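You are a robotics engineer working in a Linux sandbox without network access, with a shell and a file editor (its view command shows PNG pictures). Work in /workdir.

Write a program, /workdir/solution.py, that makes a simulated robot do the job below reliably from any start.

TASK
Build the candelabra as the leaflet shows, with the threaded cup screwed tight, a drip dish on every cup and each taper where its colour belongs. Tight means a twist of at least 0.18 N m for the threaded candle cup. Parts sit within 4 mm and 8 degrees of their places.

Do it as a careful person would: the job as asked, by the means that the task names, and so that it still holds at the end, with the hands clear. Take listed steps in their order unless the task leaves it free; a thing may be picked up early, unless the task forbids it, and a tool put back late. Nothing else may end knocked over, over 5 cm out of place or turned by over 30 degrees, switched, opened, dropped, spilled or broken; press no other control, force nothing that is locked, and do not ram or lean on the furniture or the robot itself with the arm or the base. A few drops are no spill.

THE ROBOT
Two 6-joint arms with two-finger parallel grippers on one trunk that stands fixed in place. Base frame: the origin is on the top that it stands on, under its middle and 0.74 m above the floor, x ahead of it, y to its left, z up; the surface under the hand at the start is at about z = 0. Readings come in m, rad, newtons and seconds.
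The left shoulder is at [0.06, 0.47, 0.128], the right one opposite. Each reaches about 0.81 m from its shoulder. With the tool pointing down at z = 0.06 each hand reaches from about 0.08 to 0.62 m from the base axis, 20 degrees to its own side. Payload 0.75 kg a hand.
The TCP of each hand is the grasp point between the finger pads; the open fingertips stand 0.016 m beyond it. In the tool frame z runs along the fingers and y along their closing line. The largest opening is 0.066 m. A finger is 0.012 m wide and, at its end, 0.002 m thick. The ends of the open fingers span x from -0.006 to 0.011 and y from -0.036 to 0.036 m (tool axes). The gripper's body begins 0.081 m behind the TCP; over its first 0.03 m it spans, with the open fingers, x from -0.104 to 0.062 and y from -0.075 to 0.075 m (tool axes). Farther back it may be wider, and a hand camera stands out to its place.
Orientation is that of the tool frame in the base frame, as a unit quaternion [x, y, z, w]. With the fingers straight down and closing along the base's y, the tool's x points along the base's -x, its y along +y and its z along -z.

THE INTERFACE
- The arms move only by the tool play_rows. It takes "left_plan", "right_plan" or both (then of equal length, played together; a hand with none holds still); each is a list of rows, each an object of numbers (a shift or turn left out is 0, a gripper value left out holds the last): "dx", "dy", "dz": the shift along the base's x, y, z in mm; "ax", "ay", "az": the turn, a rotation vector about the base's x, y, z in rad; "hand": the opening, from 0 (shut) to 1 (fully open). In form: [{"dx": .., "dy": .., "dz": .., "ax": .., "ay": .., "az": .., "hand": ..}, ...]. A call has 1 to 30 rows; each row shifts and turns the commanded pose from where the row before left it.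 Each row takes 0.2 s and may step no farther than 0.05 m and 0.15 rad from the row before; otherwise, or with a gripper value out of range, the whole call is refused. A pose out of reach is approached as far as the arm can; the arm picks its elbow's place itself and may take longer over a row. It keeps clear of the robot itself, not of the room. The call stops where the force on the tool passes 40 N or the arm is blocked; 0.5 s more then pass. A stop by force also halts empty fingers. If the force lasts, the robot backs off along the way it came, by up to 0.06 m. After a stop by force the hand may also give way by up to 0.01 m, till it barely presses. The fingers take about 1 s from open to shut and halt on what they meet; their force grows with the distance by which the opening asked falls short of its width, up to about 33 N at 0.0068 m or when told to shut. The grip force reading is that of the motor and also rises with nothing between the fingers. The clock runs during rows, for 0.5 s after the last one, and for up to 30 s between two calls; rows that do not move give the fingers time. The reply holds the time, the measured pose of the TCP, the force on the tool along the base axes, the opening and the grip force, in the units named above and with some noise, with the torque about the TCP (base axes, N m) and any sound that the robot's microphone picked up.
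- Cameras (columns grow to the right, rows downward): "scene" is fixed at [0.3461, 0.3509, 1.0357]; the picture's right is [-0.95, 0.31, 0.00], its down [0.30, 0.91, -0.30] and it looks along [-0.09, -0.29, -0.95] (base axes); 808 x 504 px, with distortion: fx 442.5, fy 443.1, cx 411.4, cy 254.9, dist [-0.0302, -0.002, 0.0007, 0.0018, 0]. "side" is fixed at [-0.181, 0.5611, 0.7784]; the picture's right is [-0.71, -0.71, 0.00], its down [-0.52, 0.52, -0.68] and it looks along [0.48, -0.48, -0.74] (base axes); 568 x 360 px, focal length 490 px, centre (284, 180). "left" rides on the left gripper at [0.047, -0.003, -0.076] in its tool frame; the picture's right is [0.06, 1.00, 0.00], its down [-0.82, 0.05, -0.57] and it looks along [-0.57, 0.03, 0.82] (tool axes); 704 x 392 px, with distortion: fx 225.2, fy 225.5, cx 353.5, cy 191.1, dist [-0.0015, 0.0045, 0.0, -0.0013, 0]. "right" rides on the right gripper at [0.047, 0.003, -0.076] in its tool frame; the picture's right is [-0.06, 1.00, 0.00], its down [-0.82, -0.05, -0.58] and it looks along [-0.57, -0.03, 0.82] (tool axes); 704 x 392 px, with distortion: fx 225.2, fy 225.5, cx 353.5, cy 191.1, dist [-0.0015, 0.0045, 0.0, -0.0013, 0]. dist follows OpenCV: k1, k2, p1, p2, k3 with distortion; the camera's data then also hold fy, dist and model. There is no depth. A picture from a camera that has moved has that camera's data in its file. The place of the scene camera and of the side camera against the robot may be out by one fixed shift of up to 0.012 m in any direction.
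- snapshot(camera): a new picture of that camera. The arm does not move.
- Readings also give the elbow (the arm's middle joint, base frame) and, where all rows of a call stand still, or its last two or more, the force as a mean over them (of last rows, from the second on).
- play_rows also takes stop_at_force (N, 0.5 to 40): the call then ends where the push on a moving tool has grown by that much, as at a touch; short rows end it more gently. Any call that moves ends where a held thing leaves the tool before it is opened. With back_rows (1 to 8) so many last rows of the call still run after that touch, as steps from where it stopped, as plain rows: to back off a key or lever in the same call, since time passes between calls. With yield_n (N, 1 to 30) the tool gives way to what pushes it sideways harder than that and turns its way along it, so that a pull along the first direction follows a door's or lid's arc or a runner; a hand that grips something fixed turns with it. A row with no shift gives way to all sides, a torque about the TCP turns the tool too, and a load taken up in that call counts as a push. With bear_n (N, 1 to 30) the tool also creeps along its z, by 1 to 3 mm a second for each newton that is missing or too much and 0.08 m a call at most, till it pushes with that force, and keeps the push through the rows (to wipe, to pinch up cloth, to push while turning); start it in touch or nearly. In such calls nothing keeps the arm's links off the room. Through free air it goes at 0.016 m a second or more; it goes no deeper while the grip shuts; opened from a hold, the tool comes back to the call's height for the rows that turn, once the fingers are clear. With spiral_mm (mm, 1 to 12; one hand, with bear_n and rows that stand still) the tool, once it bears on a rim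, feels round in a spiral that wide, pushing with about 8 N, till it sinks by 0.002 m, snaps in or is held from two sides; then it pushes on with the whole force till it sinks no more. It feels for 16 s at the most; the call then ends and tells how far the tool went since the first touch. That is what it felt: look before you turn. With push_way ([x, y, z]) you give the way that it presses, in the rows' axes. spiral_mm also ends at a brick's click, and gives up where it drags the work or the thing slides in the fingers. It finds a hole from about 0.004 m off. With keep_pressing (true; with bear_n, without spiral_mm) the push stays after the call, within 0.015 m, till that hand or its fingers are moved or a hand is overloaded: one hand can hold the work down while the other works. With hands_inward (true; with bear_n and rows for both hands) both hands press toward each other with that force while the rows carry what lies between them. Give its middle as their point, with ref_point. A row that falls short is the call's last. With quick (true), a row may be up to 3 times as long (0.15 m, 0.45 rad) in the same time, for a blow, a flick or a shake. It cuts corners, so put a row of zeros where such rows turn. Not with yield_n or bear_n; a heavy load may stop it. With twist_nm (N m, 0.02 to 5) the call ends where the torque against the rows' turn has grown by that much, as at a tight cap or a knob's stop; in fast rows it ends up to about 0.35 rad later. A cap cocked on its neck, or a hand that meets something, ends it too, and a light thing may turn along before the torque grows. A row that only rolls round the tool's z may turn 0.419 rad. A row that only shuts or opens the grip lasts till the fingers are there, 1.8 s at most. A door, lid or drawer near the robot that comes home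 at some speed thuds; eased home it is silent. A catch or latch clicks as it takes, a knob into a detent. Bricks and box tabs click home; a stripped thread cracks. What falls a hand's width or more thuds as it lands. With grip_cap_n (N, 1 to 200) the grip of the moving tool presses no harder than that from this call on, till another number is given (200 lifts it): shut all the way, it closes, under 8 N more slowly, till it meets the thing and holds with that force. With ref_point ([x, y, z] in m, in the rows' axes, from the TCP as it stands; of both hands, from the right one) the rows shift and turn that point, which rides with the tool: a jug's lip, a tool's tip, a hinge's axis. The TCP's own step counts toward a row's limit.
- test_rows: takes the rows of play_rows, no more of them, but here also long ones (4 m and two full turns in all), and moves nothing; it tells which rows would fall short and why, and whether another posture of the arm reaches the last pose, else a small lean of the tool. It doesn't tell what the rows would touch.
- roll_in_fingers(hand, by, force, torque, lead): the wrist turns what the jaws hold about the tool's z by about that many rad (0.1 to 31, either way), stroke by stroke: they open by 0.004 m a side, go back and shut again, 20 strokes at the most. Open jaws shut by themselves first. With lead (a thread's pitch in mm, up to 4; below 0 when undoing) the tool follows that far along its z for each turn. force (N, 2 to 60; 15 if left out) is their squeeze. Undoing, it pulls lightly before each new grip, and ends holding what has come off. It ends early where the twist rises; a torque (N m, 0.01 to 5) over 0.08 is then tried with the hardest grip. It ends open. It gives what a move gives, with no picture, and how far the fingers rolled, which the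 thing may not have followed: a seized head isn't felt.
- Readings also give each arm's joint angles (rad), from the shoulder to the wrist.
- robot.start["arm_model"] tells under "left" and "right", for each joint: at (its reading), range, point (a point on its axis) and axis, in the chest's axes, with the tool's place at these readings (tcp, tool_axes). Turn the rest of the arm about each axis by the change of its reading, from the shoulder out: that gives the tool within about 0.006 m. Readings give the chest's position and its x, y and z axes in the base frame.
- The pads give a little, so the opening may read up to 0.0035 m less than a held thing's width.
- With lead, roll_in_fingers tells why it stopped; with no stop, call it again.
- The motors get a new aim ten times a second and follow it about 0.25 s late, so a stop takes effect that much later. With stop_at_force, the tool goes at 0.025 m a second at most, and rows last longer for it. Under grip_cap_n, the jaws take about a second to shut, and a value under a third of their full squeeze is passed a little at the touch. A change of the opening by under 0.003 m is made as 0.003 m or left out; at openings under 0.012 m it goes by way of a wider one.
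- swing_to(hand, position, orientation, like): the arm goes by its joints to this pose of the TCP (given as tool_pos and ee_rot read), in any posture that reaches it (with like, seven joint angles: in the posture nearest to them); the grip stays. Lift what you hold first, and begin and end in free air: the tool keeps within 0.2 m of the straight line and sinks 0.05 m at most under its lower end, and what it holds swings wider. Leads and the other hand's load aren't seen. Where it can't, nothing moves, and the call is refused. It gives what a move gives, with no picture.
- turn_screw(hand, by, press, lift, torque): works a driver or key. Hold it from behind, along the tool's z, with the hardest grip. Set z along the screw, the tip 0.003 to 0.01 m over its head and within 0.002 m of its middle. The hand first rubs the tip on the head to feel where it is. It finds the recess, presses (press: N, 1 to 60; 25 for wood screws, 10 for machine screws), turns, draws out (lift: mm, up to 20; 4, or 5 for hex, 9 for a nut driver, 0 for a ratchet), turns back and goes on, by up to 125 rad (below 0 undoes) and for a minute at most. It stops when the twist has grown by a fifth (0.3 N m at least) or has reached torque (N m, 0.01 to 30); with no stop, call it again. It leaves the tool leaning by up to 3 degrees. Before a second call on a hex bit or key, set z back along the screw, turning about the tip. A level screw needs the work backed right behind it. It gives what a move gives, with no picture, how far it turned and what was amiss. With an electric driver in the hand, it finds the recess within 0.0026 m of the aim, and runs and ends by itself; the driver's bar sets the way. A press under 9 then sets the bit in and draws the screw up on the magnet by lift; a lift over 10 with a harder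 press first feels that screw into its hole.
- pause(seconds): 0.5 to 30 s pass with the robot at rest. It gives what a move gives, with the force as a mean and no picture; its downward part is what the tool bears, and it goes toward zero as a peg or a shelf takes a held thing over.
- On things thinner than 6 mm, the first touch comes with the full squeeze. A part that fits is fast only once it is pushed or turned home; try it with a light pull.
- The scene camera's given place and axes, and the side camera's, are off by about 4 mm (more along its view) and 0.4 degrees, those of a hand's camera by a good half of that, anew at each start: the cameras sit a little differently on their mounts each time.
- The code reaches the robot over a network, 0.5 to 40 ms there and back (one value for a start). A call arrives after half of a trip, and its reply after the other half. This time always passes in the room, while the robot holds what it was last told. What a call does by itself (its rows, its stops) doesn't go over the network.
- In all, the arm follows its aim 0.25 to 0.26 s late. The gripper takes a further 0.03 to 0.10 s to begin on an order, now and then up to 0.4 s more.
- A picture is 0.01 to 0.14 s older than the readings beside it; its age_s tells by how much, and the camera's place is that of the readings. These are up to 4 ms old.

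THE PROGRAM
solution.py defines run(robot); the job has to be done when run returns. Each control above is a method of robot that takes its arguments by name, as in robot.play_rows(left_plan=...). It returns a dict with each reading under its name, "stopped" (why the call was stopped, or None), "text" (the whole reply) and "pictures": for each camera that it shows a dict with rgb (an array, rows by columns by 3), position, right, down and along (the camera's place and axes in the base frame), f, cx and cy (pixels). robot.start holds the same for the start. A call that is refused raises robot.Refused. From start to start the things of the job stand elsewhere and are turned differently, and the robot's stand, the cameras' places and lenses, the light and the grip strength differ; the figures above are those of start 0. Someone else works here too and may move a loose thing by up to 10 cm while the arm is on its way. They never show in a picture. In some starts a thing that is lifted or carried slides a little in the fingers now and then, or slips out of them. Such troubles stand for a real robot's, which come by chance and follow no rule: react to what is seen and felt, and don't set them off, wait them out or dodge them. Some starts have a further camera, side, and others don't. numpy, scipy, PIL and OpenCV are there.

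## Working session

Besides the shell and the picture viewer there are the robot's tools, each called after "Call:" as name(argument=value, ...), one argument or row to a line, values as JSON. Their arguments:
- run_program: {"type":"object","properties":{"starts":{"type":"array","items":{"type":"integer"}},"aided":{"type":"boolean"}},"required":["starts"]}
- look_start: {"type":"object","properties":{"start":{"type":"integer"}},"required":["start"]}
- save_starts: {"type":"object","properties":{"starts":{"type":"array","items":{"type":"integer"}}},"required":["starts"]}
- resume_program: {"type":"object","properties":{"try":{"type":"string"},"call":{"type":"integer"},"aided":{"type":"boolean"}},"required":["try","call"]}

Start 0 reads:
time_s: 0.0
left_tool_pos: [0.3565, 0.2198, 0.2308]
left_ee_rot: [0.0, 1.0, 0.003, -0.003]
left_wrist_force: [-0.4, -0.1, -0.4]
left_ft_torque: [0.01, 0.01, 0.01]
left_finger_gap: 0.0659
left_gripper_force: 0.1
left_joint angles: [0.702, 0.103, 0.0, 1.433, 0.0, 1.616, 0.7]
left_elbow: [0.1289, 0.4119, 0.42]
right_tool_pos: [0.3484, -0.0631, 0.2283]
right_ee_rot: [0.0, 1.0, -0.007, -0.005]
right_wrist_force: [0.9, 0.4, 0.3]
right_ft_torque: [-0.03, 0.01, 0.02]
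right_finger_gap: 0.0659
right_gripper_force: 0.0
right_joint angles: [0.955, 0.576, 0.0, 0.723, 0.002, 1.861, 0.953]
right_elbow: [0.1828, -0.296, 0.3471]
chest position: [-0.0, -0.0, 0.1278]
chest axes: [[1.0, 0.0, 0.0], [0.0, 1.0, 0.0], [0.0, 0.0, 1.0]]
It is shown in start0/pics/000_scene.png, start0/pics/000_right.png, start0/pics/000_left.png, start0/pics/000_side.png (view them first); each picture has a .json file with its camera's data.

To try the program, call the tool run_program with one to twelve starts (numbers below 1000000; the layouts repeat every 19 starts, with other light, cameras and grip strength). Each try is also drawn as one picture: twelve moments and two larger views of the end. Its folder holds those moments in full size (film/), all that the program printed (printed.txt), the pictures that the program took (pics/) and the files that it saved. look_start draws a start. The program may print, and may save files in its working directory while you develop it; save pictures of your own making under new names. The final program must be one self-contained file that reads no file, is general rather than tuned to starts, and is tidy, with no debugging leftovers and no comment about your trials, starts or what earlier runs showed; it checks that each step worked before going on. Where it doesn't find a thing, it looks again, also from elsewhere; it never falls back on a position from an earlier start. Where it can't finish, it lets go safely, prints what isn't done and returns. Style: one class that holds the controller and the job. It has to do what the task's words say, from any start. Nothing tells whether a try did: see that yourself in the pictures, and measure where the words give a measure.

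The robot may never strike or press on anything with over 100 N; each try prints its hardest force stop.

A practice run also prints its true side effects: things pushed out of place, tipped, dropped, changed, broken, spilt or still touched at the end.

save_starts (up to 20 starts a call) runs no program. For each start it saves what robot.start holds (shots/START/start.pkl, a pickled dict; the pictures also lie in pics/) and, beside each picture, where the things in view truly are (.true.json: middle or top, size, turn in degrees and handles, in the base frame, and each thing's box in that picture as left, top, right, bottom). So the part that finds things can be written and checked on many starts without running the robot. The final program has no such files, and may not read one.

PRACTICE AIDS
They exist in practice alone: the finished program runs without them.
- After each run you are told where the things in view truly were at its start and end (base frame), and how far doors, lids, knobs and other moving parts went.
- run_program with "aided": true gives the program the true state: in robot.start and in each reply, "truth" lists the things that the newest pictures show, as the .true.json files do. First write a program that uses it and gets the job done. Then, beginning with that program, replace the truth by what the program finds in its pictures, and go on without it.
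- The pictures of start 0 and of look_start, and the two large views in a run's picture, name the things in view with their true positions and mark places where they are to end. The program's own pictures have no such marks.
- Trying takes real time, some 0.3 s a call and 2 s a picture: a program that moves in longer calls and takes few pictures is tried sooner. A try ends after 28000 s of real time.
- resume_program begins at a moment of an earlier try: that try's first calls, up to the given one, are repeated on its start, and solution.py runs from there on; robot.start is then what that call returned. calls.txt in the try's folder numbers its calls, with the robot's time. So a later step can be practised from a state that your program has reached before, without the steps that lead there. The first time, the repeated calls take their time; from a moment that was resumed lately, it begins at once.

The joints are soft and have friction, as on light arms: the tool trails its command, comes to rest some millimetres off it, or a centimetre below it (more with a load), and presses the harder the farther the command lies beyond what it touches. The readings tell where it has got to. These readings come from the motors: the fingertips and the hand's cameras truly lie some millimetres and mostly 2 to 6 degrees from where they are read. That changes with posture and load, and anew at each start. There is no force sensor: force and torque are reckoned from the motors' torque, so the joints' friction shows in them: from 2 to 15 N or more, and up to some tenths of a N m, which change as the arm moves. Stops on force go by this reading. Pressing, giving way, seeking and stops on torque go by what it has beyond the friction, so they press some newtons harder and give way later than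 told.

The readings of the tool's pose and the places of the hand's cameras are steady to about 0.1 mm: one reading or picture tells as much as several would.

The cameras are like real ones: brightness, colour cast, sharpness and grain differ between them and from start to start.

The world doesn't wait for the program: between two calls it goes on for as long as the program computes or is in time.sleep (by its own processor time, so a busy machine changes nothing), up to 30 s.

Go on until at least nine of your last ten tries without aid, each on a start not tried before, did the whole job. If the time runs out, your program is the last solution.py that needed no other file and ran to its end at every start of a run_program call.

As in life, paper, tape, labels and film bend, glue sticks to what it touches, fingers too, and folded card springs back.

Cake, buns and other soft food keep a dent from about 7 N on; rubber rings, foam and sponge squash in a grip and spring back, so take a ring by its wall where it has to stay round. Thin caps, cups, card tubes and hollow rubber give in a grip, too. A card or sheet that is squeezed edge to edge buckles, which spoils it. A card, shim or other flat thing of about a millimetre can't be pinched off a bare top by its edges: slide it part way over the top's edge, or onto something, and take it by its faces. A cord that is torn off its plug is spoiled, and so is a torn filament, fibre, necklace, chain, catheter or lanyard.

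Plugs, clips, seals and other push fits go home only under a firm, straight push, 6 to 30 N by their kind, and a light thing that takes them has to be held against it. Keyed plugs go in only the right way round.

```bash
cd /workdir && ls -laR . | head -50 && cat start0/pics/*.json; python3 -c "import cv2, scipy, numpy; print(cv2.__version__, scipy.__version__, numpy.__version__)"; nproc; free -g
```

```text
.:
total 16
drwxr-xr-x  4 agent agent 4096 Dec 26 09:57 .
drwxr-xr-x 22 root  root  4096 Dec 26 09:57 ..
drwxr-xr-x  2 agent agent 4096 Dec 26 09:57 pics
drwxr-xr-x  3 agent agent 4096 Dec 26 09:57 start0

./pics:
total 8
drwxr-xr-x 2 agent agent 4096 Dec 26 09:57 .
drwxr-xr-x 4 agent agent 4096 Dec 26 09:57 ..

./start0:
total 12
drwxr-xr-x 3 agent agent 4096 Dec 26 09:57 .
drwxr-xr-x 4 agent agent 4096 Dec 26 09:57 ..
drwxr-xr-x 2 agent agent 4096 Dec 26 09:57 pics

./start0/pics:
total 1668
drwxr-xr-x 2 agent agent   4096 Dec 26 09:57 .
drwxr-xr-x 3 agent agent   4096 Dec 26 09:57 ..
-rw-r--r-- 1 agent agent    273 Jan  1  1970 000_left.json
-rw-r--r-- 1 agent agent 325361 Jan  1  1970 000_left.png
-rw-r--r-- 1 agent agent    276 Jan  1  1970 000_right.json
-rw-r--r-- 1 agent agent 386291 Jan  1  1970 000_right.png
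-rw-r--r-- 1 agent agent    275 Jan  1  1970 000_scene.json
-rw-r--r-- 1 agent agent 618820 Jan  1  1970 000_scene.png
-rw-r--r-- 1 agent agent    198 Jan  1  1970 000_side.json
-rw-r--r-- 1 agent agent 342154 Jan  1  1970 000_side.png
{"position": [0.3106, 0.2158, 0.3076], "right": [-0.0595, 0.9982, 0.007], "down": [0.8205, 0.0449, 0.5699], "along": [0.5686, 0.0397, -0.8216], "f": 225.2, "cx": 353.5, "cy": 191.1, "fy": 225.5, "dist": [-0.0015, 0.0045, 0.0, -0.0013, 0], "model": "radial", "age_s": 0.031}{"position": [0.3018, -0.0597, 0.3058], "right": [0.0595, 0.9982, -0.0144], "down": [0.822, -0.0409, 0.5679], "along": [0.5662, -0.0456, -0.8229], "f": 225.2, "cx": 353.5, "cy": 191.1, "fy": 225.5, "dist": [-0.0015, 0.0045, 0.0, -0.0013, 0], "model": "radial", "age_s": 0.035}{"position": [0.3461, 0.3509, 1.0357], "right": [-0.9492, 0.3148, 0.0], "down": [0.3002, 0.9053, -0.3005], "along": [-0.0946, -0.2852, -0.9538], "f": 442.5, "cx": 411.4, "cy": 254.9, "fy": 443.1, "dist": [-0.0302, -0.002, 0.0007, 0.0018, 0], "model": "radial", "age_s": 0.03}{"position": [-0.181, 0.5611, 0.7784], "right": [-0.7074, -0.7068, 0.0], "down": [-0.5201, 0.5205, -0.6772], "along": [0.4786, -0.4791, -0.7358], "f": 489.8, "cx": 284.0, "cy": 180.0, "age_s": 0.04}4.12.0 1.16.1 2.3.5
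2
               total        used        free      shared  buff/cache   available
Mem:               3           0           3           0           0           3
Swap:              0           0           0
```

View /workdir/start0/pics/000_scene.png

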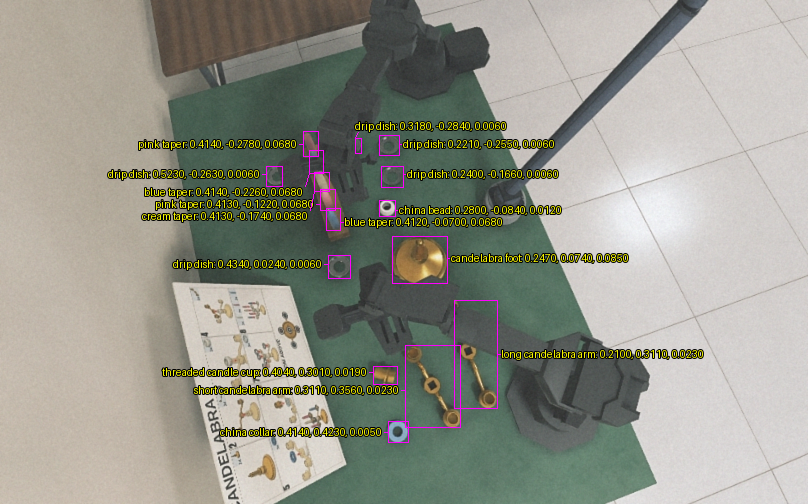

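View /workdir/start0/pics/000_right.png

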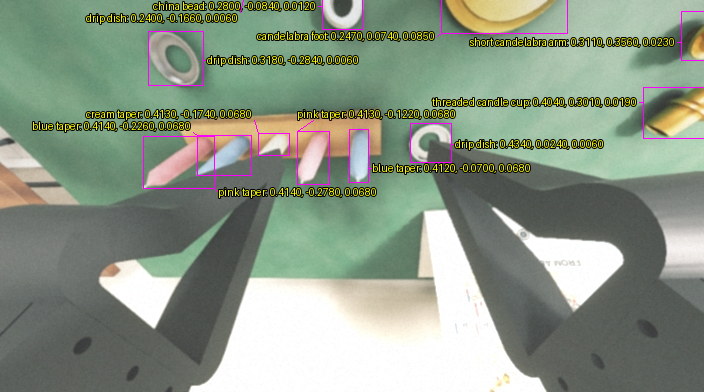

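View /workdir/start0/pics/000_left.png

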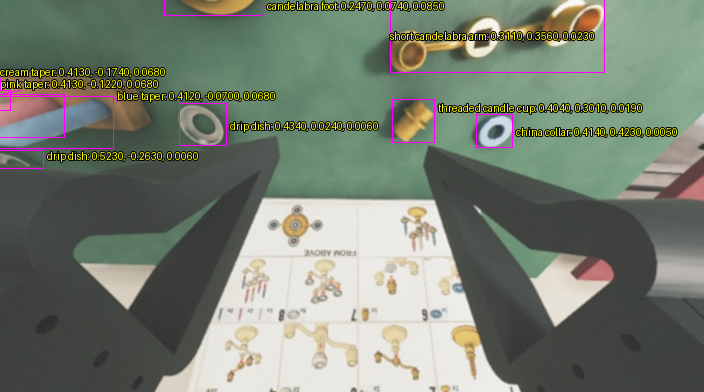

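View /workdir/start0/pics/000_side.png

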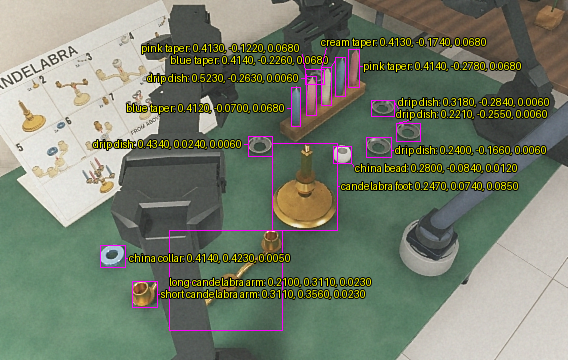

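Call:
save_starts(
  starts=[0,1,2,3,4,5,6,7,8,9,10,11,12,13,14,15,16,17,18],
)

```text
shots/0: start.pkl, pics/000_scene.true.json, pics/000_right.true.json, pics/000_left.true.json, pics/000_side.true.json
shots/1: start.pkl, pics/000_scene.true.json, pics/000_right.true.json, pics/000_left.true.json, pics/000_side.true.json
shots/2: start.pkl, pics/000_scene.true.json, pics/000_right.true.json, pics/000_left.true.json, pics/000_side.true.json
shots/3: start.pkl, pics/000_scene.true.json, pics/000_right.true.json, pics/000_left.true.json, pics/000_side.true.json
shots/4: start.pkl, pics/000_scene.true.json, pics/000_right.true.json, pics/000_left.true.json, pics/000_side.true.json
shots/5: start.pkl, pics/000_scene.true.json, pics/000_right.true.json, pics/000_left.true.json, pics/000_side.true.json
shots/6: start.pkl, pics/000_scene.true.json, pics/000_right.true.json, pics/000_left.true.json, pics/000_side.true.json
shots/7: start.pkl, pics/000_scene.true.json, pics/000_right.true.json, pics/000_left.true.json, pics/000_side.true.json
shots/8: start.pkl, pics/000_scene.true.json, pics/000_right.true.json, pics/000_left.true.json, pics/000_side.true.json
shots/9: start.pkl, pics/000_scene.true.json, pics/000_right.true.json, pics/000_left.true.json, pics/000_side.true.json
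shots/10: start.pkl, pics/000_scene.true.json, pics/000_right.true.json, pics/000_left.true.json, pics/000_side.true.json
shots/11: start.pkl, pics/000_scene.true.json, pics/000_right.true.json, pics/000_left.true.json, pics/000_side.true.json
shots/12: start.pkl, pics/000_scene.true.json, pics/000_right.true.json, pics/000_left.true.json, pics/000_side.true.json
shots/13: start.pkl, pics/000_scene.true.json, pics/000_right.true.json, pics/000_left.true.json, pics/000_side.true.json
shots/14: start.pkl, pics/000_scene.true.json, pics/000_right.true.json, pics/000_left.true.json, pics/000_side.true.json
shots/15: start.pkl, pics/000_scene.true.json, pics/000_right.true.json, pics/000_left.true.json, pics/000_side.true.json
shots/16: start.pkl, pics/000_scene.true.json, pics/000_right.true.json, pics/000_left.true.json, pics/000_side.true.json
shots/17: start.pkl, pics/000_scene.true.json, pics/000_right.true.json, pics/000_left.true.json, pics/000_side.true.json
shots/18: start.pkl, pics/000_scene.true.json, pics/000_right.true.json, pics/000_left.true.json, pics/000_side.true.json
```

```bash
cd /workdir && ls shots/0 shots/0/pics && cat shots/0/pics/000_scene.true.json; python3 -c "
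import pickle
d=pickle.load(open('shots/0/start.pkl','rb'))
for k,v in d.items():
    if k=='pictures':
        for c,p in v.items(): print(c,{a:(b if a!='rgb' else b.shape) for a,b in p.items()})
    else: print(k,':',v)
"
```

```text
shots/0:
pics
start.pkl

shots/0/pics:
000_left.json
000_left.png
000_left.true.json
000_right.json
000_right.png
000_right.true.json
000_scene.json
000_scene.png
000_scene.true.json
000_side.json
000_side.png
000_side.true.json
{"time_s": 0.0, "things": [{"name": "candelabra foot", "centre": [0.247, 0.074, 0.085], "size": [0.132, 0.132, 0.17], "yaw": 178.0, "tilt": 0, "foot_top_z": [0.0, 0.17], "box": [392, 236, 447, 283]}, {"name": "long candelabra arm", "centre": [0.21, 0.311, 0.023], "size": [0.258, 0.038, 0.046], "yaw": 92.0, "tilt": 0, "foot_top_z": [0.0, 0.046], "box": [454, 300, 497, 408]}, {"name": "china bead", "centre": [0.28, -0.084, 0.012], "size": [0.039, 0.037, 0.024], "yaw": 81.0, "tilt": 0, "foot_top_z": [0.0, 0.024], "box": [379, 200, 395, 216]}, {"name": "short candelabra arm", "centre": [0.311, 0.356, 0.023], "size": [0.198, 0.038, 0.046], "yaw": 103.0, "tilt": 0, "foot_top_z": [0.0, 0.046], "box": [405, 345, 460, 427]}, {"name": "china collar", "centre": [0.414, 0.423, 0.005], "size": [0.044, 0.042, 0.01], "yaw": 61.0, "tilt": 0, "foot_top_z": [0.0, 0.01], "box": [388, 421, 408, 442]}, {"name": "drip dish", "centre": [0.221, -0.255, 0.006], "size": [0.054, 0.051, 0.011], "yaw": -142.0, "tilt": 0, "foot_top_z": [0.0, 0.011], "box": [379, 135, 399, 155]}, {"name": "blue taper", "centre": [0.412, -0.07, 0.068], "size": [0.02, 0.02, 0.12], "yaw": 1.0, "tilt": 0, "foot_top_z": [0.008, 0.128], "box": [326, 208, 340, 230]}, {"name": "drip dish", "centre": [0.523, -0.263, 0.006], "size": [0.054, 0.051, 0.011], "yaw": 21.0, "tilt":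 0, "foot_top_z": [0.0, 0.011], "box": [266, 166, 282, 186]}, {"name": "blue taper", "centre": [0.414, -0.226, 0.068], "size": [0.02, 0.02, 0.12], "yaw": 1.0, "tilt": 0, "foot_top_z": [0.008, 0.128], "box": [309, 150, 323, 173]}, {"name": "drip dish", "centre": [0.318, -0.284, 0.006], "size": [0.054, 0.051, 0.011], "yaw": 135.0, "tilt": 0, "foot_top_z": [0.0, 0.011], "box": [355, 138, 361, 153]}, {"name": "pink taper", "centre": [0.414, -0.278, 0.068], "size": [0.02, 0.02, 0.12], "yaw": 1.0, "tilt": 0, "foot_top_z": [0.008, 0.128], "box": [303, 131, 318, 156]}, {"name": "drip dish", "centre": [0.434, 0.024, 0.006], "size": [0.054, 0.051, 0.011], "yaw": 142.0, "tilt": 0, "foot_top_z": [0.0, 0.011], "box": [328, 255, 350, 278]}, {"name": "pink taper", "centre": [0.413, -0.122, 0.068], "size": [0.02, 0.02, 0.12], "yaw": 1.0, "tilt": 0, "foot_top_z": [0.008, 0.128], "box": [320, 189, 335, 210]}, {"name": "drip dish", "centre": [0.24, -0.166, 0.006], "size": [0.054, 0.051, 0.011], "yaw": 106.0, "tilt": 0, "foot_top_z": [0.0, 0.011], "box": [381, 166, 403, 187]}, {"name": "cream taper", "centre": [0.413, -0.174, 0.068], "size": [0.02, 0.02, 0.12], "yaw": 1.0, "tilt": 0, "foot_top_z": [0.008, 0.128], "box": [314, 172, 329, 191]}, {"name": "threaded candle cup", "centre": [0.404, 0.301, 0.019], "size": [0.038, 0.038, 0.046], "yaw": 146.0, "tilt": 90, "foot_top_z": [0.0, 0.038], "box": [373, 366, 397, 384]}]}stopped : None
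text : time_s: 0.0
left_tool_pos: [0.3565, 0.2198, 0.2308]
left_ee_rot: [0.0, 1.0, 0.003, -0.003]
left_wrist_force: [-0.4, -0.1, -0.4]
left_ft_torque: [0.01, 0.01, 0.01]
left_finger_gap: 0.0659
left_gripper_force: 0.1
left_joint angles: [0.702, 0.103, 0.0, 1.433, 0.0, 1.616, 0.7]
left_elbow: [0.1289, 0.4119, 0.42]
right_tool_pos: [0.3484, -0.0631, 0.2283]
right_ee_rot: [0.0, 1.0, -0.007, -0.005]
right_wrist_force: [0.9, 0.4, 0.3]
right_ft_torque: [-0.03, 0.01, 0.02]
right_finger_gap: 0.0659
right_gripper_force: 0.0
right_joint angles: [0.955, 0.576, 0.0, 0.723, 0.002, 1.861, 0.953]
right_elbow: [0.1828, -0.296, 0.3471]
chest position: [-0.0, -0.0, 0.1278]
chest axes: [[1.0, 0.0, 0.0], [0.0, 1.0, 0.0], [0.0, 0.0, 1.0]]
time_s : 0.0
left_tool_pos : [0.3565, 0.2198, 0.2308]
left_ee_rot : [0.0, 1.0, 0.003, -0.003]
left_wrist_force : [-0.4, -0.1, -0.4]
left_ft_torque : [0.01, 0.01, 0.01]
left_finger_gap : 0.0659
left_gripper_force : 0.1
left_joint angles : [0.702, 0.103, 0.0, 1.433, 0.0, 1.616, 0.7]
left_elbow : [0.1289, 0.4119, 0.42]
right_tool_pos : [0.3484, -0.0631, 0.2283]
right_ee_rot : [0.0, 1.0, -0.007, -0.005]
right_wrist_force : [0.9, 0.4, 0.3]
right_ft_torque : [-0.03, 0.01, 0.02]
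right_finger_gap : 0.0659
right_gripper_force : 0.0
right_joint angles : [0.955, 0.576, 0.0, 0.723, 0.002, 1.861, 0.953]
right_elbow : [0.1828, -0.296, 0.3471]
chest position : [-0.0, -0.0, 0.1278]
chest axes : [[1.0, 0.0, 0.0], [0.0, 1.0, 0.0], [0.0, 0.0, 1.0]]
scene {'position': array([0.3461, 0.3509, 1.0357]), 'right': array([-0.9492,  0.3148,  0.    ]), 'down': array([ 0.3002,  0.9053, -0.3005]), 'along': array([-0.0946, -0.2852, -0.9538]), 'f': 442.5, 'cx': 411.4, 'cy': 254.9, 'fy': 443.1, 'dist': array([-0.0302, -0.002 ,  0.0007,  0.0018,  0.    ]), 'model': 'radial', 'age_s': 0.03, 'rgb': (504, 808, 3)}
right {'position': array([ 0.3018, -0.0597,  0.3058]), 'right': array([ 0.0595,  0.9982, -0.0144]), 'down': array([ 0.822 , -0.0409,  0.5679]), 'along': array([ 0.5662, -0.0456, -0.8229]), 'f': 225.2, 'cx': 353.5, 'cy': 191.1, 'fy': 225.5, 'dist': array([-0.0015,  0.0045,  0.    , -0.0013,  0.    ]), 'model': 'radial', 'age_s': 0.035, 'rgb': (392, 704, 3)}
left {'position': array([0.3106, 0.2158, 0.3076]), 'right': array([-0.0595,  0.9982,  0.007 ]), 'down': array([0.8205, 0.0449, 0.5699]), 'along': array([ 0.5686,  0.0397, -0.8216]), 'f': 225.2, 'cx': 353.5, 'cy': 191.1, 'fy': 225.5, 'dist': array([-0.0015,  0.0045,  0.    , -0.0013,  0.    ]), 'model': 'radial', 'age_s': 0.031, 'rgb': (392, 704, 3)}
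side {'position': array([-0.181 ,  0.5611,  0.7784]), 'right': array([-0.7074, -0.7068,  0.    ]), 'down': array([-0.5201,  0.5205, -0.6772]), 'along': array([ 0.4786, -0.4791, -0.7358]), 'f': 489.8, 'cx': 284.0, 'cy': 180.0, 'age_s': 0.04, 'rgb': (360, 568, 3)}
arm_model : {'left': {'at': [0.7011, 0.10385, 0.0, 1.43292, -0.00035, 1.61565, 0.70058], 'range': [[-3.05433, 3.05433], [-1.81514, 1.22173], [0.0, 0.0], [0.03491, 3.10669], [-3.05433, 3.05433], [-1.8326, 2.19911], [-3.05433, 3.05433]], 'point': [[0.06, 0.47, -0.048], [0.06, 0.47, 0.0], [0.06, 0.47, 0.0], [0.129, 0.4118, 0.2923], [0.2818, 0.2828, 0.2991], [0.3581, 0.2184, 0.3025], [0.3573, 0.2191, 0.1977]], 'axis': [[0.0, 0.0, -1.0], [0.645, 0.7642, 0.0], [0.0, 0.0, 0.0], [0.645, 0.7642, 0.0], [-0.7637, 0.6446, -0.0341], [0.645, 0.7642, 0.0003], [0.0081, -0.0072, 0.9999]], 'slides': [False, False, False, False, False, False, False], 'tcp': [0.3566, 0.2198, 0.1027], 'tool_axes': [[-1.0, -0.0004, 0.0073], [-0.0003, 1.0, 0.0072], [-0.0073, 0.0072, -0.9999]]}, 'right': {'at': [0.954, 0.57596, 0.0, 0.72239, 0.00087, 1.86035, 0.95243], 'range': [[-3.05433, 3.05433], [-1.81514, 1.22173], [0.0, 0.0], [0.03491, 3.10669], [-3.05433, 3.05433], [-1.8326, 2.19911], [-3.05433, 3.05433]], 'point': [[0.06, -0.47, -0.048], [0.06, -0.47, 0.0], [0.06, -0.47, 0.0], [0.1834, -0.296, 0.2192], [0.2948, -0.1389, 0.2731], [0.3506, -0.0603, 0.3], [0.3494, -0.0617, 0.1952]], 'axis': [[0.0, 0.0, 1.0], [-0.8157, 0.5785, 0.0], [0.0, 0.0, 0.0], [-0.8157, 0.5785, 0.0], [0.5571, 0.7856, 0.2692], [-0.8158, 0.5783, 0.0009], [-0.0106, -0.0134, -0.9999]], 'slides': [False, False, False, False, False, False, False], 'tcp': [0.3485, -0.063, 0.1003], 'tool_axes': [[-1.0, -0.0008, 0.0098], [-0.0009, 0.9999, -0.0134], [-0.0098, -0.0134, -0.9999]]}}
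```

```bash
cd /workdir && mkdir -p v && python3 -c "
import cv2, numpy as np
for g,ids in enumerate([range(0,6),range(6,12),range(12,18)]):
    ims=[cv2.imread(f'shots/{i}/pics/000_scene.png') for i in ids]
    print([im.shape for im in ims])
    ims=[cv2.resize(im,(808,504)) for im in ims]
    for im,i in zip(ims,ids): cv2.putText(im,str(i),(10,30),0,1,(0,0,255),2)
    cv2.imwrite(f'v/sc{g}.png',np.vstack([np.hstack(ims[k:k+2]) for k in (0,2,4)]))
"
```

```text
[(504, 808, 3), (504, 808, 3), (504, 808, 3), (504, 808, 3), (504, 808, 3), (504, 808, 3)]
[(504, 808, 3), (504, 808, 3), (504, 808, 3), (504, 808, 3), (504, 808, 3), (504, 808, 3)]
[(504, 808, 3), (504, 808, 3), (504, 808, 3), (504, 808, 3), (504, 808, 3), (504, 808, 3)]
```

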